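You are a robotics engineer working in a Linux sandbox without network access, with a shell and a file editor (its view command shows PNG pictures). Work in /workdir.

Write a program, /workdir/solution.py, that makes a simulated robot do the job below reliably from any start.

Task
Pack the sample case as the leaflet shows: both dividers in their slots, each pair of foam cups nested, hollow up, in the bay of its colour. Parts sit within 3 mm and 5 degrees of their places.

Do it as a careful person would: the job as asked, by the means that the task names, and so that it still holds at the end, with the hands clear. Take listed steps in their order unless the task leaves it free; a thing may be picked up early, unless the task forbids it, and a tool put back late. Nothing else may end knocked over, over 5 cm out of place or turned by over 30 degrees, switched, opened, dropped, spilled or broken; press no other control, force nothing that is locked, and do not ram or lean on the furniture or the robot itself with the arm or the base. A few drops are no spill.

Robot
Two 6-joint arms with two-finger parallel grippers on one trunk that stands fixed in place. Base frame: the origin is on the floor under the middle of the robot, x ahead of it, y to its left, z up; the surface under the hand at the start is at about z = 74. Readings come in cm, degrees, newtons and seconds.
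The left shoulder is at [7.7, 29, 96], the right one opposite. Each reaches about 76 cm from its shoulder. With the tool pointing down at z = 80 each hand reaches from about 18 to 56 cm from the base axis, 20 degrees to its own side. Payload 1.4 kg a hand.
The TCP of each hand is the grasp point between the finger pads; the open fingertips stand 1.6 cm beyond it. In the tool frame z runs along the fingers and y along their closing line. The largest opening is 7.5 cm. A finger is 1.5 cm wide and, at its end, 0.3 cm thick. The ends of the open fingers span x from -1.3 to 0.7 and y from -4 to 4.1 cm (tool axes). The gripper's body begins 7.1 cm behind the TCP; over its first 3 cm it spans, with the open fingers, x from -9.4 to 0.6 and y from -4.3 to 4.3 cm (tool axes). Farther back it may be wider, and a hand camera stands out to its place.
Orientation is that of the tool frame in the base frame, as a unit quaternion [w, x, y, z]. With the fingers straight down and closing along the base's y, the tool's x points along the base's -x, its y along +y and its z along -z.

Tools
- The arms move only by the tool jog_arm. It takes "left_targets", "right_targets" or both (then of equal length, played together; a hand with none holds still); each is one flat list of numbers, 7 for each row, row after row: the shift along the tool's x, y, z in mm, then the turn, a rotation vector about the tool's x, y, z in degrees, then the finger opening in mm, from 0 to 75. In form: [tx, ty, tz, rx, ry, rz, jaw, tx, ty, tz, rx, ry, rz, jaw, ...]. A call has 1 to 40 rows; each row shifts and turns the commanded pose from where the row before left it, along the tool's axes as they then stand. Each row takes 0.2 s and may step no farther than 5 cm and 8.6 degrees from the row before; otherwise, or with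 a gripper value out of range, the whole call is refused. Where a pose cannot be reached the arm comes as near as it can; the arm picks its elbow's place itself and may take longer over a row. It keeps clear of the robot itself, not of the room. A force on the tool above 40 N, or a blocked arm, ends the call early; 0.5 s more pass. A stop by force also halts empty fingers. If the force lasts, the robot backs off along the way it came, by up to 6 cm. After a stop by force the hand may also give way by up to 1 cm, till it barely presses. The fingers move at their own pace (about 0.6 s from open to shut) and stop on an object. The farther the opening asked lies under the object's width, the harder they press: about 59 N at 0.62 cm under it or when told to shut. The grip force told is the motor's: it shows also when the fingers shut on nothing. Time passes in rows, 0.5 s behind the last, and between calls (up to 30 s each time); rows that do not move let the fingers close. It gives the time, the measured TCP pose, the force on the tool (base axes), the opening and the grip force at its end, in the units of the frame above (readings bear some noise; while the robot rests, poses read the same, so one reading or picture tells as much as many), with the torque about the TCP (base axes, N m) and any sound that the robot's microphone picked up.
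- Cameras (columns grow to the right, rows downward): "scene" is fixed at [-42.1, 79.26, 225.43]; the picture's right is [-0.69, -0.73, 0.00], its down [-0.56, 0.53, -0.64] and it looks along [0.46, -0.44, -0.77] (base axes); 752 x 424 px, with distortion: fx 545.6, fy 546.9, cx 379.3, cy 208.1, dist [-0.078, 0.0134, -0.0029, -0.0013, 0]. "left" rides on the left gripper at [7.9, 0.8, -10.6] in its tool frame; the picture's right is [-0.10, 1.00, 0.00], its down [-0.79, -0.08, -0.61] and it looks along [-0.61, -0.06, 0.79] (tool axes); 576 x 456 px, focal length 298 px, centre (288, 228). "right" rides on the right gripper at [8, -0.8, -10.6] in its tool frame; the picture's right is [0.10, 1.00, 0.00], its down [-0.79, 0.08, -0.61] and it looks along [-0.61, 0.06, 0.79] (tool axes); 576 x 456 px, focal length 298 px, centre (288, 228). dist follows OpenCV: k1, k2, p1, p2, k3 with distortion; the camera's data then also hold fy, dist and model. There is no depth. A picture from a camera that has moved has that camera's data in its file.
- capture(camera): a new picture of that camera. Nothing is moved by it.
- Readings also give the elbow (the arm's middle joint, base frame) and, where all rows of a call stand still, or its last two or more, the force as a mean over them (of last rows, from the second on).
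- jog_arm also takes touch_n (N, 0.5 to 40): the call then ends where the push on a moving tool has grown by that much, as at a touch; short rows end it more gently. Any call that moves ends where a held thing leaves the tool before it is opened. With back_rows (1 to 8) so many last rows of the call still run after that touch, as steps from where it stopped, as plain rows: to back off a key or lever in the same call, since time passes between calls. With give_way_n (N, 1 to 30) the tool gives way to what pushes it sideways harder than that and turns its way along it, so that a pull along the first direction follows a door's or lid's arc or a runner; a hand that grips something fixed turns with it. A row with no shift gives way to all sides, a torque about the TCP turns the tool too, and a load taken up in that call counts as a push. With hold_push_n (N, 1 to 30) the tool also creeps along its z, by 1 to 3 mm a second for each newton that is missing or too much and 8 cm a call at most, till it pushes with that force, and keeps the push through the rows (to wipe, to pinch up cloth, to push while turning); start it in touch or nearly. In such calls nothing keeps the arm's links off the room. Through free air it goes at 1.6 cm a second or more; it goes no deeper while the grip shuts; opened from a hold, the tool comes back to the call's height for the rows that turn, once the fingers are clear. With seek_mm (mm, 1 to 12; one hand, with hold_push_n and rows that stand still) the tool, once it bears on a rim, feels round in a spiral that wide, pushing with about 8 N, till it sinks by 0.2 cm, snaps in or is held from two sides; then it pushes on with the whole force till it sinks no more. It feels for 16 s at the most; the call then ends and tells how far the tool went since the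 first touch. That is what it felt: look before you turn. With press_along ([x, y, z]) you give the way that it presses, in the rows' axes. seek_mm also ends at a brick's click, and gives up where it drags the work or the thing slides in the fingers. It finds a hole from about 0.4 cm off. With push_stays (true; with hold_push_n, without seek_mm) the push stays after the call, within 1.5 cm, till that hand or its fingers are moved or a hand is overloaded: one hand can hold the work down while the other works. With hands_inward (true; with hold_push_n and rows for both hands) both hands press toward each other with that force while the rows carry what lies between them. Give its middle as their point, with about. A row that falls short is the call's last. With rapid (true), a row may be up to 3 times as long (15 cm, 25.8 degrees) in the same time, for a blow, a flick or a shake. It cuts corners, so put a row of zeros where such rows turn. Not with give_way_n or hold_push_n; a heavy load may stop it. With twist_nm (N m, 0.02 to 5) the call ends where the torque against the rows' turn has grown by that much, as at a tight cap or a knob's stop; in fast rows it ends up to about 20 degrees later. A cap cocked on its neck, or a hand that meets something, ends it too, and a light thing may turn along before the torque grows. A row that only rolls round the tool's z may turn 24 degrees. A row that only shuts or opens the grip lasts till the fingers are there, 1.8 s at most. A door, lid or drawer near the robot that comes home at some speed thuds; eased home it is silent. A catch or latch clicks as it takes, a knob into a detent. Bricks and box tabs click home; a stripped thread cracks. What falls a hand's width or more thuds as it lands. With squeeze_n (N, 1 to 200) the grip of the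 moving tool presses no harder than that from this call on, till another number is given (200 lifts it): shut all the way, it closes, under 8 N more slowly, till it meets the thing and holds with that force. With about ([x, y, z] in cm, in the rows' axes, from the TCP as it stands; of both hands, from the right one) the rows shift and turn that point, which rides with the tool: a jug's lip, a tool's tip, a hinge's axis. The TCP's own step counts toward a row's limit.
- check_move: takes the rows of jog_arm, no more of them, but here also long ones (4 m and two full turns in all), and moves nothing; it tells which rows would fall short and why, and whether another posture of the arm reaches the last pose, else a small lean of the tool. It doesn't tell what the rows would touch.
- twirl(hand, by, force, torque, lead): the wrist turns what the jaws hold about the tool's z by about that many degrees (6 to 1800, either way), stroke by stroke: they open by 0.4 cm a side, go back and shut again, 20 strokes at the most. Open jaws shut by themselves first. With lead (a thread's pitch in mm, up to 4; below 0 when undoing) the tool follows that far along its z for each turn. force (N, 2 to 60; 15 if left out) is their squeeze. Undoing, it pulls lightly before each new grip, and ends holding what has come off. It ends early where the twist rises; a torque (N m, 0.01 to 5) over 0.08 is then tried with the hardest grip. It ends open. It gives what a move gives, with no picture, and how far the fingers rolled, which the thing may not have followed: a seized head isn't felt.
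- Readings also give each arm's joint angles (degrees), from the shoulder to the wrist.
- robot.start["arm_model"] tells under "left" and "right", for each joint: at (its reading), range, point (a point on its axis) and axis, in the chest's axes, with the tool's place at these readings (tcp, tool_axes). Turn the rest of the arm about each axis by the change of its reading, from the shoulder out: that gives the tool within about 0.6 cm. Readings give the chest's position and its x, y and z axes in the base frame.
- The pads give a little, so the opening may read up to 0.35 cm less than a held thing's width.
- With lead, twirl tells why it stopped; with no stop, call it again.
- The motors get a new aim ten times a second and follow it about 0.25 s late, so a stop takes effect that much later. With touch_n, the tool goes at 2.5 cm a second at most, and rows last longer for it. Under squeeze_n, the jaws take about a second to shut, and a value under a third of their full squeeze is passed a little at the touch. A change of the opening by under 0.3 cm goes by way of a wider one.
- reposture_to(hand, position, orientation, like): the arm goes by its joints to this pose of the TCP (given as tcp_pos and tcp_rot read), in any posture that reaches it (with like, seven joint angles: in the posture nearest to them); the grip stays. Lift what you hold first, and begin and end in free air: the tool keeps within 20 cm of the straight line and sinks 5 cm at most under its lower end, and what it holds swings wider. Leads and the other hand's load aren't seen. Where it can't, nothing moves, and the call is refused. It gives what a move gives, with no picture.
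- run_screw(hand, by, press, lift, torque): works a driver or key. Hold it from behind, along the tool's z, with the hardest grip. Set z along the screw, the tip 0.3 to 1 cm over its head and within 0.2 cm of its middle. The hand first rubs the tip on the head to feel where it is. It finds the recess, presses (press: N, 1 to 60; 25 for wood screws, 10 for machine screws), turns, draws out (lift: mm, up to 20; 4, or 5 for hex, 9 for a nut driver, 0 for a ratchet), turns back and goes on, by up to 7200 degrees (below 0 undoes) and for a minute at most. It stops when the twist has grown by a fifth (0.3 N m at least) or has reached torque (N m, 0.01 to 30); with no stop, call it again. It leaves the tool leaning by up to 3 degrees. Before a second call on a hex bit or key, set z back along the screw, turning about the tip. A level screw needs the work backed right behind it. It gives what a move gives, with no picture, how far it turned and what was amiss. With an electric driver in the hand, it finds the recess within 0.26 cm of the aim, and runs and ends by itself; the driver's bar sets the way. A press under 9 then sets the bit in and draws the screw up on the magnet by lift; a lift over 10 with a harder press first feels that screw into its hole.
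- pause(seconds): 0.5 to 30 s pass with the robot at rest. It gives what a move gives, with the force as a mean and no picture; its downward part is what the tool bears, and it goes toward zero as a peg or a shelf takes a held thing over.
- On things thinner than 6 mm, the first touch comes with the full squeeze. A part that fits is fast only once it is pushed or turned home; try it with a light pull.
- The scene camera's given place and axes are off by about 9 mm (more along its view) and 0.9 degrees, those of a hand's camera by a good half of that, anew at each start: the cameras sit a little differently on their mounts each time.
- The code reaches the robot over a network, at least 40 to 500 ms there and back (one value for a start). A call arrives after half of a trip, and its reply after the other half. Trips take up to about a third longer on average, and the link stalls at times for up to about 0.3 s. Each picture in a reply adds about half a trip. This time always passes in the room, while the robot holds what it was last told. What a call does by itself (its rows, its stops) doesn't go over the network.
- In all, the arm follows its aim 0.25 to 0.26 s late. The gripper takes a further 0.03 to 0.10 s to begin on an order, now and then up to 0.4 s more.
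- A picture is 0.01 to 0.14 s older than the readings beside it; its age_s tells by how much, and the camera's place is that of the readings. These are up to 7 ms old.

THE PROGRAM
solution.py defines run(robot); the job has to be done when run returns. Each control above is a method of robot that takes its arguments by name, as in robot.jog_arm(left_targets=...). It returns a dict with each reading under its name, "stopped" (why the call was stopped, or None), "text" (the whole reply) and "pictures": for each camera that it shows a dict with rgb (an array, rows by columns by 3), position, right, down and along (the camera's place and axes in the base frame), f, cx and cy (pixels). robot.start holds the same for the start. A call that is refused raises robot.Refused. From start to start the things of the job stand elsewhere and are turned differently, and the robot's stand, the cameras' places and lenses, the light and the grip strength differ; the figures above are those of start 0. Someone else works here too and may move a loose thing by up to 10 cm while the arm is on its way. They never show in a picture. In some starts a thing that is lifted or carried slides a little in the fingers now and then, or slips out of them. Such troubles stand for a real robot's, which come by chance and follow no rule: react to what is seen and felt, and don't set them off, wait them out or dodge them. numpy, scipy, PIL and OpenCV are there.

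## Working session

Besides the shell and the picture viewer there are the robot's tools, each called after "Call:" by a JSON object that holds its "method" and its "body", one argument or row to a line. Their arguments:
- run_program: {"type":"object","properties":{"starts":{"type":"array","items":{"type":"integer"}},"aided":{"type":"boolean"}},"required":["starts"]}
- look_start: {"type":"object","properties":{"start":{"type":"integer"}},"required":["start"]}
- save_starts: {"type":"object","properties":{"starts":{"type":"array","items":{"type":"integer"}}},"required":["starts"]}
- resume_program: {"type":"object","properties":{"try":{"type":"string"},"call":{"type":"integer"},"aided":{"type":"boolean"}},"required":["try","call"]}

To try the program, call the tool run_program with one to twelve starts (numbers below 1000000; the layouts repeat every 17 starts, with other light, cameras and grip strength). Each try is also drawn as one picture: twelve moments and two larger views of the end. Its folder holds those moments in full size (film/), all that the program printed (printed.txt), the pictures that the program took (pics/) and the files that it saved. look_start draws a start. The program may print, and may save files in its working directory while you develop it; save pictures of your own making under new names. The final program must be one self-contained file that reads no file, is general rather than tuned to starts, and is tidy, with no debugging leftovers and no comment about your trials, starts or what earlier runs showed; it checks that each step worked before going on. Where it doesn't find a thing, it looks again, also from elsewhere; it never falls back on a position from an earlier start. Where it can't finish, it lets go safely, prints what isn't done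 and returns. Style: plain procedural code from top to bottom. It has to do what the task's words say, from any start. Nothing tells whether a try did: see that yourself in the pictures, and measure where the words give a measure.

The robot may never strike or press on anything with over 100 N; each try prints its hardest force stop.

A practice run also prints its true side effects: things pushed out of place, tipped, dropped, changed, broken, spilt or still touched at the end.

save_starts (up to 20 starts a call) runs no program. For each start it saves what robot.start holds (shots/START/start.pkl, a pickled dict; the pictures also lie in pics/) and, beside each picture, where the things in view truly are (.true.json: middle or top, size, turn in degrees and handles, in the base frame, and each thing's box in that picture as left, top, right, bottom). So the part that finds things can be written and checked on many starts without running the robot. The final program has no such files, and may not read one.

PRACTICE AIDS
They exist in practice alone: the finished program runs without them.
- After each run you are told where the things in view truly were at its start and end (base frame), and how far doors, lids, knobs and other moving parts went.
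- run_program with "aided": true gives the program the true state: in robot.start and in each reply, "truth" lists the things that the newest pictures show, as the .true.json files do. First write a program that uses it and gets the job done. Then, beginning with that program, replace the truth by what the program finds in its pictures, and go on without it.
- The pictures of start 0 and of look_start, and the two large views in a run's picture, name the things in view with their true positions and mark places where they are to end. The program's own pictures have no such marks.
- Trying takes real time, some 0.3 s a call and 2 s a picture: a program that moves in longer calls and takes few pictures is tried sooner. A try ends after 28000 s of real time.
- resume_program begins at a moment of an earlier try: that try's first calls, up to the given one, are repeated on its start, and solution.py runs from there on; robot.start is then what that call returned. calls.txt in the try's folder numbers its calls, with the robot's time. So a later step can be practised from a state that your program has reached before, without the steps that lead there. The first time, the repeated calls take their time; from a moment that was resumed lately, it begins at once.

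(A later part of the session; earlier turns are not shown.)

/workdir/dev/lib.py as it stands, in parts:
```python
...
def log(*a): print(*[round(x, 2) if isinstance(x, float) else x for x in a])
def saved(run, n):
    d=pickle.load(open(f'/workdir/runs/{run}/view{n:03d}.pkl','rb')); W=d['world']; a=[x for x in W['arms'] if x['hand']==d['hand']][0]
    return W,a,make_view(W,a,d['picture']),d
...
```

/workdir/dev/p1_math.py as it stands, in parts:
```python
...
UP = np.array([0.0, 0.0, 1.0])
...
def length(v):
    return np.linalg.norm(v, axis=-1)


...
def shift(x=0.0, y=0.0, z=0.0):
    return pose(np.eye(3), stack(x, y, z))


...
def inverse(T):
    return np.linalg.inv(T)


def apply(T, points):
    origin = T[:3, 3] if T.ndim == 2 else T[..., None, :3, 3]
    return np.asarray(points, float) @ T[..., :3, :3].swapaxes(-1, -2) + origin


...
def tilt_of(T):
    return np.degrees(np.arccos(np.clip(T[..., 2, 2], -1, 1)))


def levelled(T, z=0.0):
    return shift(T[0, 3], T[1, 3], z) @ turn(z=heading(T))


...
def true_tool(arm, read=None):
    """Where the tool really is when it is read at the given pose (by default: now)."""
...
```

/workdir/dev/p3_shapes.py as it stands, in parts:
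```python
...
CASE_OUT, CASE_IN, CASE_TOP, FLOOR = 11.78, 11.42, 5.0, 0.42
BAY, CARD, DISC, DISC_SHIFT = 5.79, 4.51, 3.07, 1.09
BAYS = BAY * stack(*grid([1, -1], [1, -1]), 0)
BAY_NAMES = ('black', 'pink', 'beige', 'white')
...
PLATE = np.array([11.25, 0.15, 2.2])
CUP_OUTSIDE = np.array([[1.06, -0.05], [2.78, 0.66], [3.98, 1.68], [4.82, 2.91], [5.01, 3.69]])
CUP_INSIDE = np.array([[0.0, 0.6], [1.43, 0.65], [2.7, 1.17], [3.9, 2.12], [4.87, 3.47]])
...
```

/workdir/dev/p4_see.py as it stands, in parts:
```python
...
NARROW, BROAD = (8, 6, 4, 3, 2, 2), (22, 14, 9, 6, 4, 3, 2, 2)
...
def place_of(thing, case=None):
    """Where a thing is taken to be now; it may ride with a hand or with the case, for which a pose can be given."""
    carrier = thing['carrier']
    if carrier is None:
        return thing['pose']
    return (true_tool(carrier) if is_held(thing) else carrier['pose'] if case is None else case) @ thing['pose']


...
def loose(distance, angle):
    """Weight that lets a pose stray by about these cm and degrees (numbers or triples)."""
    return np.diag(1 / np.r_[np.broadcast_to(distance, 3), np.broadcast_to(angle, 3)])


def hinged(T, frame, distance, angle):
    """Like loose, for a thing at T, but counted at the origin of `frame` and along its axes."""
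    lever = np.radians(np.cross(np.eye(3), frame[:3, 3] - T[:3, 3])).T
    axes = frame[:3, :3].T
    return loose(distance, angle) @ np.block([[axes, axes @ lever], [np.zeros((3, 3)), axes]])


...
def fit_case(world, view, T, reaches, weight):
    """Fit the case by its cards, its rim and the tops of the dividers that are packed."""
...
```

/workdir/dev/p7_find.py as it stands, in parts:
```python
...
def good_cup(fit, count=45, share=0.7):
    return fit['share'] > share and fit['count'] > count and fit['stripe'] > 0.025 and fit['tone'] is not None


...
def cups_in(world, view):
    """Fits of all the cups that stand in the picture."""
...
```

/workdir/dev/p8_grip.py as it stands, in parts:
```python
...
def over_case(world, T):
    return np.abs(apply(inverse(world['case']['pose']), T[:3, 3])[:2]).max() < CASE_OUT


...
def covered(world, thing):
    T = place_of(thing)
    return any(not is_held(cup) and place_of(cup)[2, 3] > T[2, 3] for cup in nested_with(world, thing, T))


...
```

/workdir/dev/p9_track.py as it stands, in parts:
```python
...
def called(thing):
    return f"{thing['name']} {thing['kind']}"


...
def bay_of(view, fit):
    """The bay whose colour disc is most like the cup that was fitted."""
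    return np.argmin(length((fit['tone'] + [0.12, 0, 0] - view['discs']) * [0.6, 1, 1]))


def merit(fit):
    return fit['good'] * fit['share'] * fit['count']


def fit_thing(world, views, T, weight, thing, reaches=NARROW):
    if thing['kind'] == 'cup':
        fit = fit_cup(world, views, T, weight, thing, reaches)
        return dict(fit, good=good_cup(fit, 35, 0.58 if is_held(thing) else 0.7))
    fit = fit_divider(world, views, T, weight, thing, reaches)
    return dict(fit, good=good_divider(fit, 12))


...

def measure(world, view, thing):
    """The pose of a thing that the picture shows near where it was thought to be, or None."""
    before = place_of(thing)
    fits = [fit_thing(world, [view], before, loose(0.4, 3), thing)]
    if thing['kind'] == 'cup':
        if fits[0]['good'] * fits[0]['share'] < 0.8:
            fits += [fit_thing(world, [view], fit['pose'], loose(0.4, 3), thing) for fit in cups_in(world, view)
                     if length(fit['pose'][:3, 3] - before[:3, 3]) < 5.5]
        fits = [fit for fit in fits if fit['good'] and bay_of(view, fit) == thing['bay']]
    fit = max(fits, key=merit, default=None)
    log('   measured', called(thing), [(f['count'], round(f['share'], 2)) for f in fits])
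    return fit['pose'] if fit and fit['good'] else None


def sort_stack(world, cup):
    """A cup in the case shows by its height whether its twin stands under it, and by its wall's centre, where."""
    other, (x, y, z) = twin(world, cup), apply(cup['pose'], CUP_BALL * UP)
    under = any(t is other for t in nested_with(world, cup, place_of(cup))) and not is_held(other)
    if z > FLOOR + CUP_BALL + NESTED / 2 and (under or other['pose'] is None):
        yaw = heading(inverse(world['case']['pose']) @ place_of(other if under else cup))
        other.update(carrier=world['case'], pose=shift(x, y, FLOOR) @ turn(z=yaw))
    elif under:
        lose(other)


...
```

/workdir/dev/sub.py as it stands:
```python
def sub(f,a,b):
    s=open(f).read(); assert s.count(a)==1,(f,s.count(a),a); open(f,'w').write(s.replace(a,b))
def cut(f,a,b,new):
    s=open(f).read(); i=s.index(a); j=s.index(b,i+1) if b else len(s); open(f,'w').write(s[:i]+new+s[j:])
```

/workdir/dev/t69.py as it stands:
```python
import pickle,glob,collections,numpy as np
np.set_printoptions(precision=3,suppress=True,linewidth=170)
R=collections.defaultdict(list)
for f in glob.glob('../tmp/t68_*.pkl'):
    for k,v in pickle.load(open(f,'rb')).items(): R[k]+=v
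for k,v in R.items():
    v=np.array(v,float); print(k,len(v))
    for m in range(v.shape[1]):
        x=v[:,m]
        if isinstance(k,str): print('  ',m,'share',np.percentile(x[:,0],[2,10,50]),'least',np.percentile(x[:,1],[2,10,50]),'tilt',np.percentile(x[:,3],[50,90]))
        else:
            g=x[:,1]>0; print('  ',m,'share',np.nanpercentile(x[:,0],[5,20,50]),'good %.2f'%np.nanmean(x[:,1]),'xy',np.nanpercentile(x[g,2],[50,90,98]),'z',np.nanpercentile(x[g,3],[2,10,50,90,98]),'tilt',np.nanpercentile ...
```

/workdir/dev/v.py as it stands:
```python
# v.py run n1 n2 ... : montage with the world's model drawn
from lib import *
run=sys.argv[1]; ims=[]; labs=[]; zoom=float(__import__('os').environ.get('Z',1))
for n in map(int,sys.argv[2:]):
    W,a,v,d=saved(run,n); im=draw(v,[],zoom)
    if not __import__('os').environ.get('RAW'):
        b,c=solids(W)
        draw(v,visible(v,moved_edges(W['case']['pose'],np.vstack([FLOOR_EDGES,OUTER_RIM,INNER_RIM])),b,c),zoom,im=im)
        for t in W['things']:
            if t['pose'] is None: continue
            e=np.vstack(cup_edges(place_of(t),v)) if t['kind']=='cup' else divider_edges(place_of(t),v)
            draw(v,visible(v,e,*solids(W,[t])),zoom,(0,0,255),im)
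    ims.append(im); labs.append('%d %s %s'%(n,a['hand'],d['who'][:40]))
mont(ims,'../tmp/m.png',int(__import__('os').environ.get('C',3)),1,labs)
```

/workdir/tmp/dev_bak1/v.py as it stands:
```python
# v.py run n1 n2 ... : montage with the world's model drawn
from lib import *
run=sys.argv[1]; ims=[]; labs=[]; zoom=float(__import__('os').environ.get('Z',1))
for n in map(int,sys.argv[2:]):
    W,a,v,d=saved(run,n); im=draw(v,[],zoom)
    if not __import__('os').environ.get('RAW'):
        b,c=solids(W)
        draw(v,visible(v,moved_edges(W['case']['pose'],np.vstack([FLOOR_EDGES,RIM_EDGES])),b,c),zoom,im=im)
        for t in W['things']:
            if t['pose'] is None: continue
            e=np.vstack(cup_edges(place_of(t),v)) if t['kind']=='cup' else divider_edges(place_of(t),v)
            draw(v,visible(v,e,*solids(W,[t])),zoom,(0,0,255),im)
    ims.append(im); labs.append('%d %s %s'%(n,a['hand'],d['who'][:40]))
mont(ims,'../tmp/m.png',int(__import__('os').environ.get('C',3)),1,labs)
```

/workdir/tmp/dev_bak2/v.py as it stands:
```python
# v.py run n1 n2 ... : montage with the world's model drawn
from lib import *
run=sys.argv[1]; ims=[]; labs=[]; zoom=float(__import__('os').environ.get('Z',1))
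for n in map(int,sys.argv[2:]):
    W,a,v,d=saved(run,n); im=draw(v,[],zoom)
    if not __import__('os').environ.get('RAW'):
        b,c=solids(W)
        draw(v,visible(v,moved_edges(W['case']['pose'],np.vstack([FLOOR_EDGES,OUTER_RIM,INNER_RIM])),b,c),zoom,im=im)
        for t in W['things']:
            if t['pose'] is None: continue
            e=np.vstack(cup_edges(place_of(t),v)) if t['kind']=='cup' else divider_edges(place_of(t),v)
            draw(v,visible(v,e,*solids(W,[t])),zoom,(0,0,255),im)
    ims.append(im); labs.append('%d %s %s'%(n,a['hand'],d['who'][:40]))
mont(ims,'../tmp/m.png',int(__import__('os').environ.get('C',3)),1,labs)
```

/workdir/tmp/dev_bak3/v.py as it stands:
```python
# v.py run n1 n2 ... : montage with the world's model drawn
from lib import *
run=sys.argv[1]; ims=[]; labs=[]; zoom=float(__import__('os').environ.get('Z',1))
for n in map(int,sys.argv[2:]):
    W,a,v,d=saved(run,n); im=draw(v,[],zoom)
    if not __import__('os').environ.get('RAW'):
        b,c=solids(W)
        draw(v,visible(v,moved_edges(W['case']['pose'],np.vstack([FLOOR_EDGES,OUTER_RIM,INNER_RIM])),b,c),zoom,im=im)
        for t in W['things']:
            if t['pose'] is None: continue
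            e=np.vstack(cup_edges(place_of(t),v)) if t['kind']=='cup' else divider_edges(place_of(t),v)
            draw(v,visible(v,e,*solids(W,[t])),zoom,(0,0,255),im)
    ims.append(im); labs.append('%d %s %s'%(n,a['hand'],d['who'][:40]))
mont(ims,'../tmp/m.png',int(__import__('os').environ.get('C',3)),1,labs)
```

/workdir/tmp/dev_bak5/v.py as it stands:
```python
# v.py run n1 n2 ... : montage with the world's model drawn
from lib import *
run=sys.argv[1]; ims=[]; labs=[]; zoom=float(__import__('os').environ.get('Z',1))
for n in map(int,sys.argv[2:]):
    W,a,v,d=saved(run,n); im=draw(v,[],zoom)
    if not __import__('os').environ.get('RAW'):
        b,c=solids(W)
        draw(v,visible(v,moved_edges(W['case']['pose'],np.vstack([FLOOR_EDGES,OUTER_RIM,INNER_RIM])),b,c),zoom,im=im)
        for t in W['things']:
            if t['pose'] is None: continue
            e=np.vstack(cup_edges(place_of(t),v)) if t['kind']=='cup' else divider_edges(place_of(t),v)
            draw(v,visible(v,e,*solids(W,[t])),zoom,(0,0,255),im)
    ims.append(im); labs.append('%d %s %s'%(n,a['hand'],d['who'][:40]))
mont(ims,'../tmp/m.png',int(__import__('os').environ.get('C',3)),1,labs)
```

```bash
cd /workdir/dev; cat > /tmp/ed.py <<'EOF'
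from sub import *
sub('p3_shapes.py',"5.79, 4.51, 3.07, 1.09","5.79, 4.5, 3.07, 1.09")
sub('p3_shapes.py',"[[1.06, -0.05], [2.78, 0.66], [3.98, 1.68], [4.82, 2.91], [5.01, 3.69]]","[[1.06, -0.06], [2.79, 0.65], [3.99, 1.67], [4.83, 2.9], [5.0, 3.69]]")
EOF
PYTHONPATH=. python3 /tmp/ed.py
cat > t75.py <<'EOF'
from lib import *
import lib,collections
G=lib.__dict__; G['log']=lambda *a:None
R=collections.defaultdict(list)
for run in sys.argv[1:]:
    L=open(f'/workdir/runs/{run}/log.txt').read().split('\n')[:1000]
    for i,l in enumerate(L):
        if not l.startswith('[view'): continue
        n=int(l.split()[1][:-1]); kind='work' if 'sight_work<steer<lower' in l else 'insp' if ('release<' in l or 'inspect_closely' in l or 'find_case' in l) else None
        if kind is None or (kind=='work' and n%3): continue
        W,a,v,d=saved(run,n); tr=d['truth']; C0=W['case']['pose']
        tc=[t for t in tr if t['name']=='sample case']
        if not tc: continue
        tc=np.array(tc[0]['centre']); cups=[t for t in tr if t['name']=='foam cup']
        out=collections.defaultdict(list)
        f=fit_case(W,v,levelled(C0),(7,5,3,2,2),loose([.3,.3,.2],[.4,.4,.7])); C=W['case']['pose']=f['pose']
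        out['case '+kind].append((f['share'],f['least'],f['count'],tilt_of(C)))
        for j,th in enumerate(W['things'][2:]):
            if th['pose'] is None: continue
            T=place_of(th)
            if th['carrier'] is a and kind=='work':
                pads=true_tool(a)@shift(0,0,1.1); f=fit_thing(W,[v],T,hinged(T,pads,[.5,.2,.3],[4,5,4]),th,BROAD); key='held'
            elif th['carrier'] is W['case'] and kind=='insp' and not covered(W,th):
                f=fit_thing(W,[v],T,loose(.4,3),th); key='insp'
            else: continue
            P=inverse(C)@f['pose']; p=apply(P,1.8*UP)
            t=min(cups,key=lambda t:length(np.array(t['centre'])-tc+[0,0,2.5]-p),default=None)
            if t is None: out[key,th['name']=='black',j].append([np.nan]*6); continue
            e=p-(np.array(t['centre'])-tc+[0,0,2.5])
            out[key,th['name']=='black',j].append((f['share'],f['good'],length(e[:2]),e[2],abs(tilt_of(P)-t['tilt']),f['count']))
        for k,x in out.items():
            if isinstance(k,str) or max(y[5] for y in x)>45: R[k if isinstance(k,str) else k[:2]].append(x)
pickle.dump(dict(R),open('../tmp/t75_%s.pkl'%sys.argv[1],'wb'))
EOF
ls ../tmp/t68_*; python3 t69.py; (python3 t75.py 020_start27 020_start48 020_start21 & python3 t75.py 020_start13 020_start20 020_start31 ; wait); sed 's/t68_/t75_/' t69.py > t76.py; python3 t76.py
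```

```text
../tmp/t68_020_start21.pkl
../tmp/t68_020_start48.pkl
case insp 199
   0 share [0.658 0.733 0.865] least [0.504 0.604 0.783] tilt [0.197 0.444]
   1 share [0.743 0.793 0.911] least [0.582 0.668 0.847] tilt [0.192 0.456]
   2 share [0.751 0.799 0.908] least [0.553 0.666 0.838] tilt [0.197 0.453]
case work 112
   0 share [0.586 0.693 0.814] least [0.445 0.521 0.726] tilt [0.158 0.36 ]
   1 share [0.696 0.765 0.851] least [0.522 0.622 0.788] tilt [0.144 0.286]
   2 share [0.699 0.777 0.852] least [0.548 0.646 0.794] tilt [0.144 0.281]
('held', True) 32
   0 share [0.748 0.798 0.873] good 1.00 xy [0.075 0.168 0.29 ] z [-0.112 -0.079 -0.032  0.086  0.212] tilt [0.214 0.668 2.538]
   1 share [0.754 0.873 0.909] good 1.00 xy [0.07  0.214 0.306] z [-0.078 -0.072 -0.016  0.091  0.2  ] tilt [0.235 0.544 2.818]
   2 share [0.749 0.868 0.909] good 1.00 xy [0.067 0.237 0.316] z [-0.078 -0.06  -0.009  0.099  0.188] tilt [0.237 0.582 2.814]
('insp', True) 114
   0 share [0.465 0.698 0.848] good 0.80 xy [0.066 0.114 0.174] z [-0.201 -0.148 -0.051  0.015  0.095] tilt [0.353 1.853 2.332]
   1 share [0.438 0.805 0.876] good 0.89 xy [0.056 0.102 0.131] z [-0.184 -0.125 -0.037  0.033  0.091] tilt [0.427 2.063 2.637]
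   2 share [0.452 0.802 0.879] good 0.90 xy [0.055 0.112 0.143] z [-0.187 -0.119 -0.031  0.037  0.104] tilt [0.414 2.056 2.912]
('held', False) 80
   0 share [0.864 0.922 0.955] good 1.00 xy [0.059 0.127 0.245] z [-0.116 -0.08  -0.02   0.024  0.094] tilt [0.187 0.426 0.748]
   1 share [0.848 0.903 0.946] good 0.99 xy [0.062 0.119 0.249] z [-0.112 -0.087 -0.038  0.004  0.066] tilt [0.191 0.398 0.683]
   2 share [0.874 0.9   0.944] good 1.00 xy [0.066 0.117 0.238] z [-0.116 -0.09  -0.042  0.003  0.063] tilt [0.176 0.395 0.652]
('insp', False) 331
   0 share [0.801 0.897 0.949] good 0.95 xy [0.056 0.1   0.148] z [-0.093 -0.055  0.015  0.093  0.141] tilt [0.325 0.726 1.427]
   1 share [0.761 0.89  0.941] good 0.96 xy [0.054 0.103 0.195] z [-0.128 -0.09  -0.036  0.01   0.043] tilt [0.288 0.618 1.705]
   2 share [0.762 0.886 0.941] good 0.95 xy [0.057 0.102 0.187] z [-0.136 -0.101 -0.045  0.005  0.047] tilt [0.292 0.628 1.941]
case insp 150
   0 share [0.748 0.792 0.916] least [0.548 0.681 0.842] tilt [0.19  0.491]
('insp', True) 84
   0 share [0.459 0.819 0.885] good 0.89 xy [0.052 0.101 0.14 ] z [-0.15  -0.096 -0.024  0.059  0.131] tilt [0.478 2.179 2.654]
case work 73
   0 share [0.672 0.776 0.862] least [0.564 0.627 0.801] tilt [0.143 0.279]
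('held', False) 50
   0 share [0.881 0.915 0.96 ] good 1.00 xy [0.066 0.11  0.322] z [-0.114 -0.073 -0.027  0.017  0.101] tilt [0.155 0.387 0.661]
('insp', False) 255
   0 share [0.71  0.879 0.935] good 0.93 xy [0.051 0.088 0.188] z [-0.099 -0.065 -0.018  0.032  0.07 ] tilt [0.294 0.954 2.146]
('held', True) 23
   0 share [0.736 0.876 0.942] good 1.00 xy [0.064 0.244 0.341] z [-0.07  -0.061 -0.004  0.083  0.133] tilt [0.202 0.486 2.686]
```

```bash
cd /workdir/dev; cat > /tmp/ed.py <<'EOF'
from sub import *
cut('p9_track.py',"def measure(","def sort_stack",'''def measure(world, view, thing):
    """The pose of a thing that the picture shows near where it was thought to be, or None."""
    before = place_of(thing)
    fits = [fit_thing(world, [view], before, loose(0.4, 3), thing)]
    if thing['kind'] == 'cup':
        fits[0]['good'] = good_cup(fits[0], 35, 0.62)
        if fits[0]['good'] * fits[0]['share'] < 0.8:
            fits += [fit_thing(world, [view], fit['pose'], loose(0.4, 3), thing) for fit in cups_in(world, view)
                     if length(fit['pose'][:3, 3] - before[:3, 3]) < 5.5]
    merits = [merit(fit) * (1.15 if fit is fits[0] else 1) if fit['good'] and has_colour(view, fit, thing) else 0 for fit in fits]
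    log('   measured', called(thing), [(f['count'], round(f['share'], 2)) for f in fits])
    return fits[np.argmax(merits)]['pose'] if max(merits) else None


''')
sub('p9_track.py','''def merit(fit):''','''def has_colour(view, fit, thing):
    return thing['kind'] == 'divider' or bay_of(view, fit) == thing['bay']


def merit(fit):''')
EOF
PYTHONPATH=. python3 /tmp/ed.py; grep -n "view 10[5-9]\|view 11[0-5]" -A3 ../runs/020_start27/log.txt | head -70
cat > /tmp/a.py <<'EOF'
from lib import *
for n in range(107,116):
    W,a,v,d=saved('020_start27',n)
    print(n,d['who'],[(BAY_NAMES[bay_of(v,f)],f['pose'][:3,3].round(1),int(tilt_of(f['pose'])),round(f['share'],2)) for f in cups_in(W,v) if over_case(W,f['pose'])])
print([(t['centre'],t['tilt']) for t in d['truth'] if t['name']=='foam cup'])
EOF
PYTHONPATH=. python3 /tmp/a.py
```

```text
355:[view 105] right look_at<inspect_closely<next_step
356-   case [ 0.    0.17 -0.05  0.19 -0.19  0.18] 295 0.98 0.95 1
357-   measured black cup [(np.int64(121), np.float64(0.9))]
358-INSPECT black cup 1 False [0.06 0.15 0.21] [-0.1   0.07 -0.14 -0.43 -0.93 -0.19]
--
360:[view 106] right sight_resting<grasp<pick_up
361-   resting black [ 0.08 -0.17  0.07  0.03 -0.09 -0.31] 113 0.94 True
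362:[view 107] right sight_resting<grasp<pick_up
363-   resting black [-0.07  0.01 -0.05 -0.03  0.06  0.01] 109 0.92 True
364-   at grip [ 0.03 -0.01 -0.05 -0.06  0.02 -0.07] 0.15
365:[view 108] right pick_up<take<put_right
366-   held black [  0.21  -0.01   0.24 -17.59  -0.21   3.31] 113 0.86 True 7 width 0.15
367-TROUBLE an arm did not get where it was sent (stopped in row 8 (right hand): the held thing left the tool; the commanded pose is now the measured one)
368:[view 109] right look_at<find_case<review
369-   case [ 0.02 -0.03 -0.07 -0.13  0.16 -0.2 ] 366 0.87 0.76 1
370-   measured blue divider [(np.int64(58), np.float64(0.95))]
371-INSPECT blue divider 0 True [0.03 0.  ] [ 0.05  0.04 -0.02 -0.12 -0.12  0.13]
--
380:[view 110] right look_at<inspect_closely<review
381-   case [-0.04 -0.07  0.03 -0.34 -0.1   0.1 ] 331 0.94 0.92 1
382-   measured pink cup []
383-INSPECT unseen pink cup
384:[view 111] right look_at<inspect_closely<review
385-   case [-0.08 -0.15  0.03  0.28  0.35 -0.29] 255 0.86 0.79 1
386-   measured pink cup []
387-INSPECT unseen pink cup
388:[view 112] right look_at<inspect_closely<review
389-   case [ 0.17  0.11 -0.02  0.02 -0.6   0.18] 196 0.84 0.79 1
390-   measured pink cup []
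391-INSPECT unseen pink cup
--
393:[view 113] right look_at<inspect_closely<next_step
394-   case [-0.08  0.12  0.03  0.15  0.21  0.22] 282 0.91 0.89 1
395-   measured black cup [(np.int64(124), np.float64(0.95))]
396-INSPECT black cup 0 False [0.83] [ 0.53  0.82 -0.03  3.55 -0.47  1.15]
397:[view 114] right look_at<survey<next_step
398-   noticed pink 0.19 [27.22 30.57 -0.07] 0.0
399:[view 115] right look_at<survey<next_step
400-   noticed pink 0.19 [27.38 30.58 -0.07] 0.02
401-[view 116] right look_at<survey<next_step
402-   noticed beige 0.17 [ 46.96 -39.41   0.11] 0.02Traceback (most recent call last):
  File "/tmp/a.py", line 1, in <module>
    from lib import *
  File "/workdir/dev/lib.py", line 2, in <module>
    for _f in sorted(glob.glob('/workdir/dev/p[0-9a-z]_*.py')): exec(compile(open(_f).read(), _f, 'exec'))
                                                                ~~~~^^^^^^^^^^^^^^^^^^^^^^^^^^^^^^^^^^^^^^
  File "/workdir/dev/p1_math.py", line 8, in <module>
    import cv2
ModuleNotFoundError: No module named 'cv2'
```

```bash
cd /workdir/dev; PYTHONPATH=.:$PYTHONPATH python3 /tmp/a.py; RAW=1 Z=1 C=3 python3 v.py 020_start27 108 109 110 111 112 113; sed -n 366,470p ../runs/020_start27/log.txt | cut -c1-170
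```

```text
107 sight_resting<grasp<pick_up [('pink', array([ 47.1, -15.5,   0.4]), 0, np.float64(0.93))]
108 pick_up<take<put_right [('pink', array([ 47.1, -15.5,   0.5]), 0, np.float64(0.9))]
109 look_at<find_case<review [('black', array([47.7, -3.2,  0.5]), 1, np.float64(0.85)), ('white', array([ 35.6, -15.6,   0.4]), 0, np.float64(1.0)), ('beige', array([35.5, -3.9,  0.4]), 0, np.float64(1.0))]
110 look_at<inspect_closely<review [('white', array([ 35.6, -15.7,   0.4]), 0, np.float64(0.85)), ('beige', array([35.4, -4.1,  0.3]), 1, np.float64(0.89)), ('black', array([ 42.8, -13.7,   1.5]), 37, np.float64(0.71)), ('black', array([47.6, -2.5,  0.5]), 6, np.float64(0.8))]
111 look_at<inspect_closely<review [('white', array([ 35.5, -15.8,   0.5]), 0, np.float64(0.86))]
112 look_at<inspect_closely<review []
113 look_at<inspect_closely<next_step [('beige', array([35.4, -3.9,  0.4]), 0, np.float64(0.89)), ('black', array([47.6, -3.1,  0.5]), 4, np.float64(0.95))]
114 look_at<survey<next_step [('beige', array([35.4, -3.9,  0.3]), 0, np.float64(1.0)), ('white', array([ 35.6, -15.6,   0.4]), 0, np.float64(1.0)), ('black', array([47.6, -3.1,  0.5]), 5, np.float64(0.94))]
115 look_at<survey<next_step [('white', array([ 35.6, -15.7,   0.4]), 0, np.float64(1.0)), ('beige', array([35.5, -4. ,  0.3]), 0, np.float64(1.0)), ('black', array([47.7, -3.3,  0.5]), 3, np.float64(0.97))]
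[([47.3, -3.0, 77.1], 3), ([43.9, -13.8, 79.1], 45), ([46.6, -15.0, 77.2], 7), ([26.9, 30.7, 76.6], 0), ([46.7, -39.0, 76.6], 0), ([35.1, -3.7, 77.0], 0), ([35.3, -15.4, 77.0], 0), ([29.4, -53.5, 76.4], 28)]
   held black [  0.21  -0.01   0.24 -17.59  -0.21   3.31] 113 0.86 True 7 width 0.15
TROUBLE an arm did not get where it was sent (stopped in row 8 (right hand): the held thing left the tool; the commanded pose is now the measured one)
[view 109] right look_at<find_case<review
   case [ 0.02 -0.03 -0.07 -0.13  0.16 -0.2 ] 366 0.87 0.76 1
   measured blue divider [(np.int64(58), np.float64(0.95))]
INSPECT blue divider 0 True [0.03 0.  ] [ 0.05  0.04 -0.02 -0.12 -0.12  0.13]
   measured yellow divider [(np.int64(71), np.float64(0.89))]
INSPECT yellow divider 0 True [ 0.02 -0.02] [ 0.   -0.02  0.1   0.13  0.13  0.04]
   measured pink cup []
INSPECT unseen pink cup
   measured beige cup [(np.int64(111), np.float64(1.0))]
INSPECT beige cup 0 True [0.06] [-0.06 -0.01 -0.04 -0.16  0.06 -0.36]
   measured white cup [(np.int64(134), np.float64(1.0))]
INSPECT white cup 0 True [0.12] [ 0.06 -0.13  0.06 -0.72  0.22 -0.31]
[view 110] right look_at<inspect_closely<review
   case [-0.04 -0.07  0.03 -0.34 -0.1   0.1 ] 331 0.94 0.92 1
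   measured pink cup []
INSPECT unseen pink cup
[view 111] right look_at<inspect_closely<review
   case [-0.08 -0.15  0.03  0.28  0.35 -0.29] 255 0.86 0.79 1
   measured pink cup []
INSPECT unseen pink cup
[view 112] right look_at<inspect_closely<review
   case [ 0.17  0.11 -0.02  0.02 -0.6   0.18] 196 0.84 0.79 1
   measured pink cup []
INSPECT unseen pink cup
   noticed beige 0.08 [ 46.95 -39.31  -0.03] 0.01
[view 113] right look_at<inspect_closely<next_step
   case [-0.08  0.12  0.03  0.15  0.21  0.22] 282 0.91 0.89 1
   measured black cup [(np.int64(124), np.float64(0.95))]
INSPECT black cup 0 False [0.83] [ 0.53  0.82 -0.03  3.55 -0.47  1.15]
[view 114] right look_at<survey<next_step
   noticed pink 0.19 [27.22 30.57 -0.07] 0.0
[view 115] right look_at<survey<next_step
   noticed pink 0.19 [27.38 30.58 -0.07] 0.02
[view 116] right look_at<survey<next_step
   noticed beige 0.17 [ 46.96 -39.41   0.11] 0.02
[view 117] right look_at<survey<next_step
[view 118] right look_at<survey<next_step
[view 119] left look_at<survey<next_step
   noticed pink 0.22 [27.4  30.72  0.06] 0.03
[view 120] right look_at<survey<next_step
   noticed beige 0.12 [ 46.99 -39.36   0.01] 0.0
   noticed white 0.3 [ 29.82 -52.86   0.26] 27.42
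[view 121] left look_at<survey<next_step
   noticed pink 0.08 [27.39 30.65  0.1 ] 0.02
[view 122] right look_at<survey<next_step
   noticed white 0.66 [ 29.49 -53.05  -0.28] 27.21
[view 123] left look_at<survey<next_step
   noticed pink 0.45 [27.3  30.37 -0.18] 0.01
[view 124] left look_at<survey<next_step
   noticed pink 0.44 [27.01 30.36  0.06] 0.0
[view 125] right look_at<survey<next_step
   noticed beige 0.19 [ 47.03 -39.45  -0.15] 0.0
[view 126] right look_at<survey<next_step
   noticed beige 0.07 [ 47.08 -39.42  -0.13] 0.0
[view 127] right look_at<survey<next_step
   noticed beige 0.25 [ 46.93 -39.4   -0.07] 0.01
[view 128] right look_at<survey<next_step
   noticed beige 0.32 [ 47.03 -39.44  -0.15] 0.02
[view 129] right look_at<survey<next_step
   noticed beige 0.14 [ 47.03 -39.51  -0.26] 0.01
[view 130] left look_at<survey<next_step
[view 131] right look_at<survey<next_step
   noticed beige 0.33 [ 46.89 -39.35  -0.02] 0.02
[view 132] left look_at<survey<next_step
   noticed pink 0.34 [27.31 30.51 -0.  ] 0.02
[view 133] right look_at<survey<next_step
   noticed beige 0.34 [ 47.09 -39.3   -0.22] 0.01
[view 134] left look_at<survey<next_step
[view 135] left look_at<survey<next_step
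   noticed pink 0.22 [27.23 30.36 -0.04] 0.03
move black cup right 3.23 0.85
[view 136] right sight_resting<grasp<reseat
   resting black [-0.01 -0.16 -0.05 -1.37 -0.08 -0.23] 125 0.88 True
[view 137] right sight_resting<grasp<reseat
   resting black [-0.06  0.12  0.07  0.   -0.04  0.06] 92 0.86 True
   at grip [-0.01 -0.11 -0.02  0.01  0.23 -0.  ] 0.2
[view 138] right sight_work<reseat<put_right
   case [-0.01 -0.12  0.08 -0.24  0.26 -0.22] 119 0.79 0.65 6
   held black [-0.13  0.04  0.05 -1.03 -0.13  0.78] 87 0.95 True 1 width 0.2
[view 139] right sight_work<steer<lower_cup
   case [-0.   -0.01 -0.06 -0.12  0.03 -0.04] 151 0.79 0.7 6
   held black [-0.03  0.01 -0.03 -0.47  0.09  0.02] 88 0.9 True 1 width 0.2
   at 0.7 miss 0.11 [-0.06 -0.01  0.1   0.27  0.02  0.11] tool [-0.05 -0.02 -0.01 -0.17  0.36 -0.1 ]
[view 140] right sight_work<steer<lower_cup
   case [-0.1   0.1  -0.02  0.01 -0.01  0.2 ] 139 0.81 0.72 1
   held black [ 0.03  0.01  0.03 -0.21 -0.09  0.08] 83 0.9 True 1 width 0.2
   at 0 miss 0.24 [ 0.22 -0.07  0.02  0.21 -0.35 -0.25] tool [ 0.07  0.01 -0.01  0.1  -0.17 -0.  ]
[view 141] right sight_work<steer<lower_cup
   case [ 0.07  0.02  0.09  0.04 -0.05  0.  ] 133 0.78 0.68 6
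   held black [-0.03  0.03 -0.04  0.31 -0.09  0.14] 84 0.93 True 1 width 0.2
   at 0 miss 0.12 [-0.1  -0.04 -0.08 -0.22  0.36 -0.33] tool [-0.04  0.02 -0.02 -0.03  0.11 -0.08]
[view 142] right sight_work<steer<lower_cup
   case [-0.03 -0.02 -0.09 -0.03  0.08  0.03] 139 0.8 0.72 4
   held black [ 0.   -0.03  0.04 -0.21 -0.06  0.07] 82 0.9 True 1 width 0.2
   at 0 miss 0.06 [ 0.02  0.04  0.05  0.09 -0.34  0.12] tool [-0.03  0.02 -0.03 -0.05 -0.05  0.18]
   release [ 0.    0.02  0.02  0.09 -0.34  0.12] lift 0.18 gap 0.14 az [-0.78 -0.62]
[view 143] right release<reseat<put_right
   case [ 0.    0.07  0.07  0.05 -0.03 -0.01] 164 0.78 0.74 1
   measured black cup [(np.int64(115), np.float64(0.91))]
INSPECT black cup 0 True [0.07] [-0.03  0.05 -0.04 -0.15 -0.2   0.58]
move pink cup right 2.45 2.0
[view 144] right sight_resting<grasp<pick_up
   resting pink [0.01 0.28 0.32 0.23 0.07 0.07] 144 0.94 True
```

View /workdir/tmp/m.png

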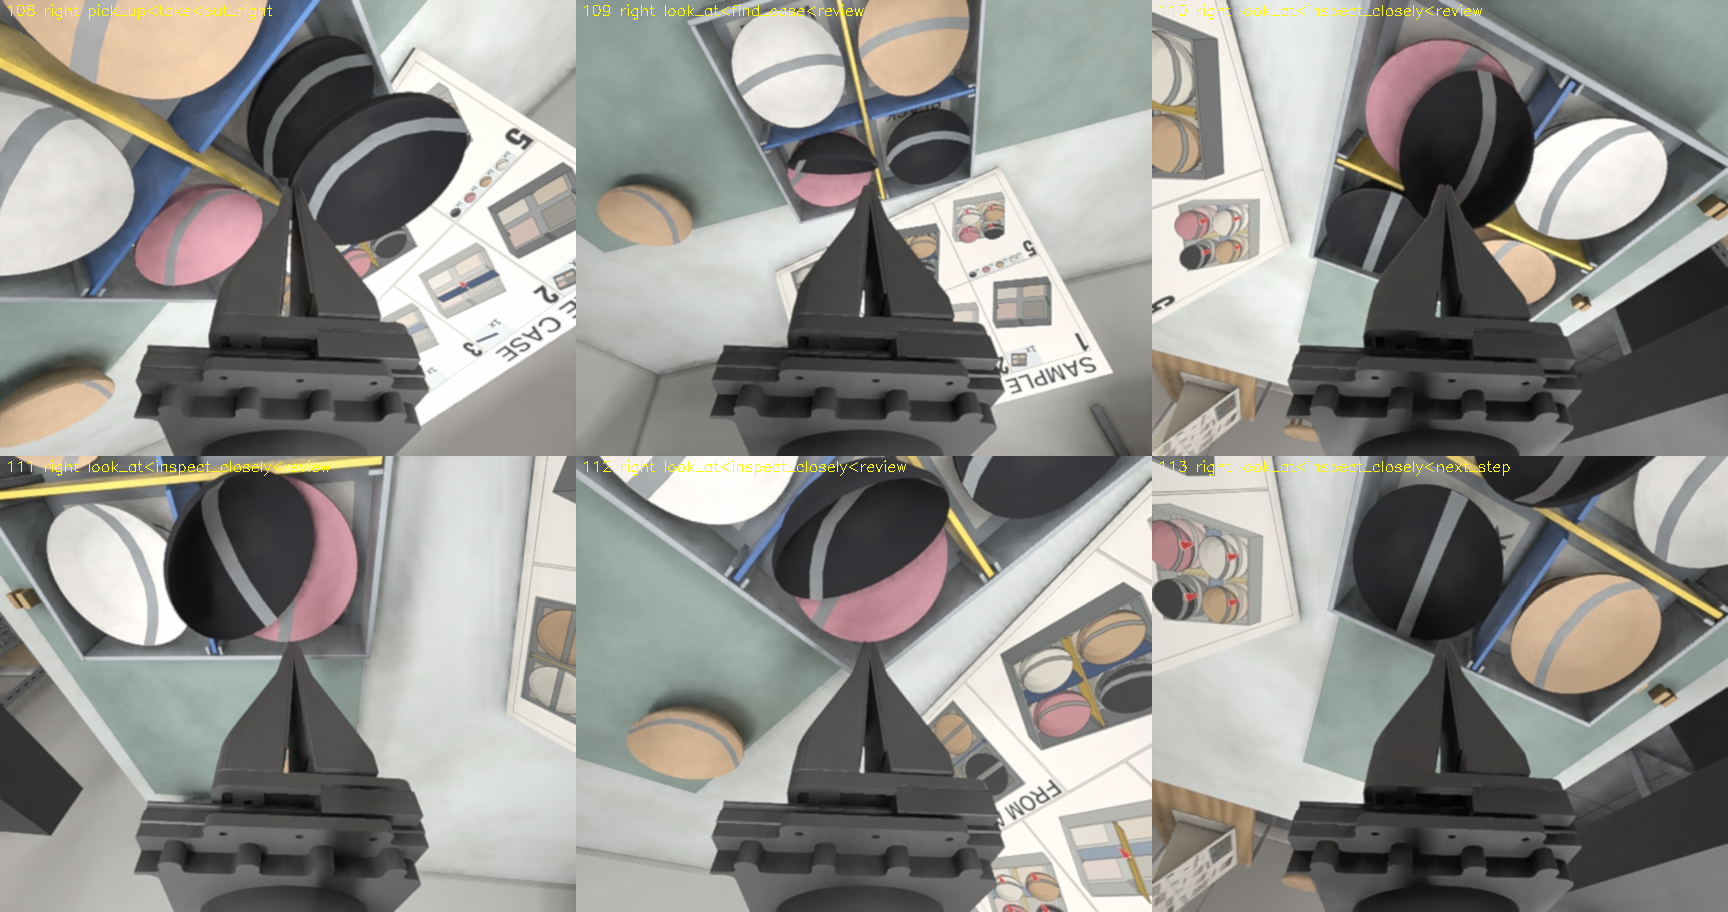

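```bash
cd /workdir/dev; sed -n 470,640p ../runs/020_start27/log.txt | grep -v "^   case\|^   at \|^   held" | cut -c1-170; grep -c "" ../runs/020_start27/log.txt; grep -n "TROUBLE" ../runs/0{17,18,19,20}_*/log.txt | grep -i "left the tool\|not in the fingers" | cut -c1-150
```

```text
   resting pink [0.01 0.28 0.32 0.23 0.07 0.07] 144 0.94 True
[view 145] right sight_resting<grasp<pick_up
   resting pink [ 0.14 -0.05 -0.02  0.   -0.03 -0.39] 141 0.93 True
[view 146] right pick_up<take<next_step
   deliver [ inf 1.77]
[view 147] right sight_work<set_down<deliver
[view 148] right sight_work<steer<set_down
[view 149] right sight_work<steer<lower_cup
[view 150] right sight_work<steer<lower_cup
TROUBLE the pink cup does not get down to its place
[view 151] left look_at<find_case<review
   measured blue divider [(np.int64(60), np.float64(0.97))]
INSPECT blue divider 0 True [-0.02 -0.03] [ 0.01  0.01  0.01  0.14 -0.12  0.13]
   measured yellow divider [(np.int64(64), np.float64(0.8))]
INSPECT yellow divider 0 True [0.13 0.  ] [-0.06 -0.03  0.15 -0.23  0.47 -0.04]
   measured black cup [(np.int64(115), np.float64(0.79)), (np.int64(119), np.float64(0.82))]
INSPECT black cup 0 True [0.13] [ 0.1   0.09 -0.23  0.3  -2.36  1.09]
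   measured beige cup [(np.int64(118), np.float64(1.0))]
INSPECT beige cup 0 True [0.11] [-0.11 -0.    0.01  0.21  0.02 -0.34]
   measured white cup [(np.int64(90), np.float64(1.0))]
INSPECT white cup 0 True [0.08] [ 0.01 -0.11  0.09 -0.71 -0.13 -0.44]
   deliver [inf  0.]
[view 152] right sight_work<set_down<deliver
[view 153] right sight_work<steer<set_down
[view 154] right sight_work<steer<lower_cup
[view 155] right sight_work<steer<lower_cup
TROUBLE the pink cup does not get down to its place
[view 156] left look_at<find_case<review
   measured blue divider [(np.int64(50), np.float64(0.96))]
INSPECT blue divider 0 True [0.02 0.02] [ 0.06 -0.02  0.05 -0.02  0.27 -0.01]
   measured yellow divider [(np.int64(55), np.float64(0.61))]
INSPECT unseen yellow divider
   measured black cup [(np.int64(122), np.float64(0.82))]
INSPECT black cup 0 True [0.13] [ 0.13  0.06 -0.17 -1.06 -1.24 -0.22]
   measured beige cup [(np.int64(138), np.float64(0.91))]
INSPECT beige cup 0 True [0.11] [-0.1  -0.04  0.1   0.03  0.06 -0.33]
   measured white cup [(np.int64(121), np.float64(0.97))]
INSPECT white cup 0 True [0.08] [ 0.02 -0.11  0.13 -0.72  0.17 -0.57]
[view 157] left look_at<inspect_closely<review
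   measured yellow divider [(np.int64(78), np.float64(0.93))]
INSPECT yellow divider 0 True [0.17 0.02] [-0.04 -0.02  0.2   0.73  0.5  -0.07]
   noticed black 5 [ 47.22 -16.8    0.85] 8.69
   noticed beige 0.53 [ 46.92 -39.38  -0.05] 0.01
[view 158] left look_at<inspect_closely<next_step
   measured black cup [(np.int64(115), np.float64(0.75))]
INSPECT black cup 1 False [12.55 12.4  11.99] [ -0.26 -12.61  -0.01  -6.45   5.13   1.84]
   deliver []
   deliver [ inf  inf 0.22 0.   0.    inf  inf  inf  inf  inf  inf 0.   0.   0.   0.   0.    inf  inf 0.17 0.   0.   0.   0.    inf]
[view 159] right sight_work<set_down<deliver
[view 160] right sight_work<steer<set_down
[view 161] right sight_work<steer<lower_cup
[view 162] right sight_work<steer<lower_cup
   release [ 0.07 -0.01  0.05 -0.15 -0.2  -0.33] lift 0.18 gap 3.26 az [ 1.   -0.03]
move black cup right 1.56 2.0
[view 163] right sight_resting<grasp<pick_up
   resting black [-0.25  0.17  0.15 -0.17  1.05 -0.07] 132 0.88 True
[view 164] right sight_resting<grasp<pick_up
   resting black [-0.   -0.13  0.07 -0.02  0.04 -0.26] 128 0.89 True
[view 165] right pick_up<take<put_right
   deliver []
   deliver [ inf 0.37 0.   0.   0.65  inf  inf  inf  inf  inf 0.   0.    inf  inf  inf  inf  inf  inf 0.3  0.   0.    inf  inf  inf]
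[view 166] right sight_work<set_down<deliver
[view 167] right sight_work<steer<set_down
[view 168] right sight_work<steer<lower_cup
[view 169] right sight_work<steer<lower_cup
   release [-0.03  0.08  0.02  0.21 -0.16 -0.11] lift 0.18 gap 1.87 az [-0.83 -0.56]
move pink cup right 1.48 2.0
[view 170] right sight_resting<grasp<pick_up
   resting pink [ 0.09  0.03  0.15 -0.04  0.15 -0.54] 149 0.96 True
[view 171] right sight_resting<grasp<pick_up
   resting pink [-0.04 -0.04  0.01 -0.05  0.04 -0.07] 131 0.94 True
[view 172] right pick_up<take<next_step
   deliver [0.37  inf]
[view 173] right sight_work<set_down<deliver
[view 174] right sight_work<steer<set_down
[view 175] right sight_work<steer<lower_cup
[view 176] right sight_work<steer<lower_cup
[view 177] right sight_work<steer<lower_cup
[view 178] right sight_work<steer<lower_cup
[view 179] right sight_work<steer<lower_cup
[view 180] right sight_work<steer<lower_cup
[view 181] right sight_work<steer<lower_cup
TROUBLE the pink cup does not get down to its place
[view 182] left look_at<find_case<review
   measured blue divider [(np.int64(56), np.float64(0.95))]
INSPECT blue divider 0 True [-0.02 -0.03] [ 0.01  0.01  0.01  0.35 -0.27  0.15]
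   measured yellow divider [(np.int64(64), np.float64(0.78))]
INSPECT yellow divider 0 True [0.13 0.  ] [-0.06 -0.02  0.15 -0.25  0.51 -0.04]
   measured black cup [(np.int64(115), np.float64(0.8)), (np.int64(116), np.float64(0.81))]
INSPECT black cup 0 True [0.17] [ 0.13  0.09 -0.27  0.31 -2.59  1.11]
   measured beige cup [(np.int64(119), np.float64(1.0))]
INSPECT beige cup 0 True [0.09] [-0.1  -0.    0.    0.2   0.1  -0.37]
   measured white cup [(np.int64(92), np.float64(1.0))]
INSPECT white cup 0 True [0.08] [ 0.02 -0.1   0.08 -0.65 -0.15 -0.48]
   deliver [0.72  inf]
[view 183] right sight_work<set_down<deliver
946
../runs/017_start5/log.txt:126:TROUBLE the left arm did not get where it was sent (stopped in row 13 (left hand): the held thing left the tool; the co
../runs/018_start13/log.txt:305:TROUBLE the left arm did not get where it was sent (stopped in row 8 (left hand): the held thing left the tool; the co
../runs/018_start13/log.txt:659:TROUBLE the arm was stopped (stopped in row 6 (left hand): the held thing left the tool; the commanded pose is now the
../runs/018_start13/log.txt:704:TROUBLE the black cup is not in the fingers
../runs/018_start13/log.txt:720:TROUBLE the left arm did not get where it was sent (stopped in row 9 (left hand): the held thing left the tool; the co
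../runs/019_start13/log.txt:243:TROUBLE the pink cup is not in the fingers
../runs/019_start18/log.txt:343:TROUBLE the black cup is not in the fingers
../runs/020_start27/log.txt:367:TROUBLE an arm did not get where it was sent (stopped in row 8 (right hand): the held thing left the tool; the command
../runs/020_start27/log.txt:641:TROUBLE the pink cup is not in the fingers
../runs/020_start48/log.txt:330:TROUBLE an arm did not get where it was sent (stopped in row 7 (left hand): the held thing left the tool; the commande
```

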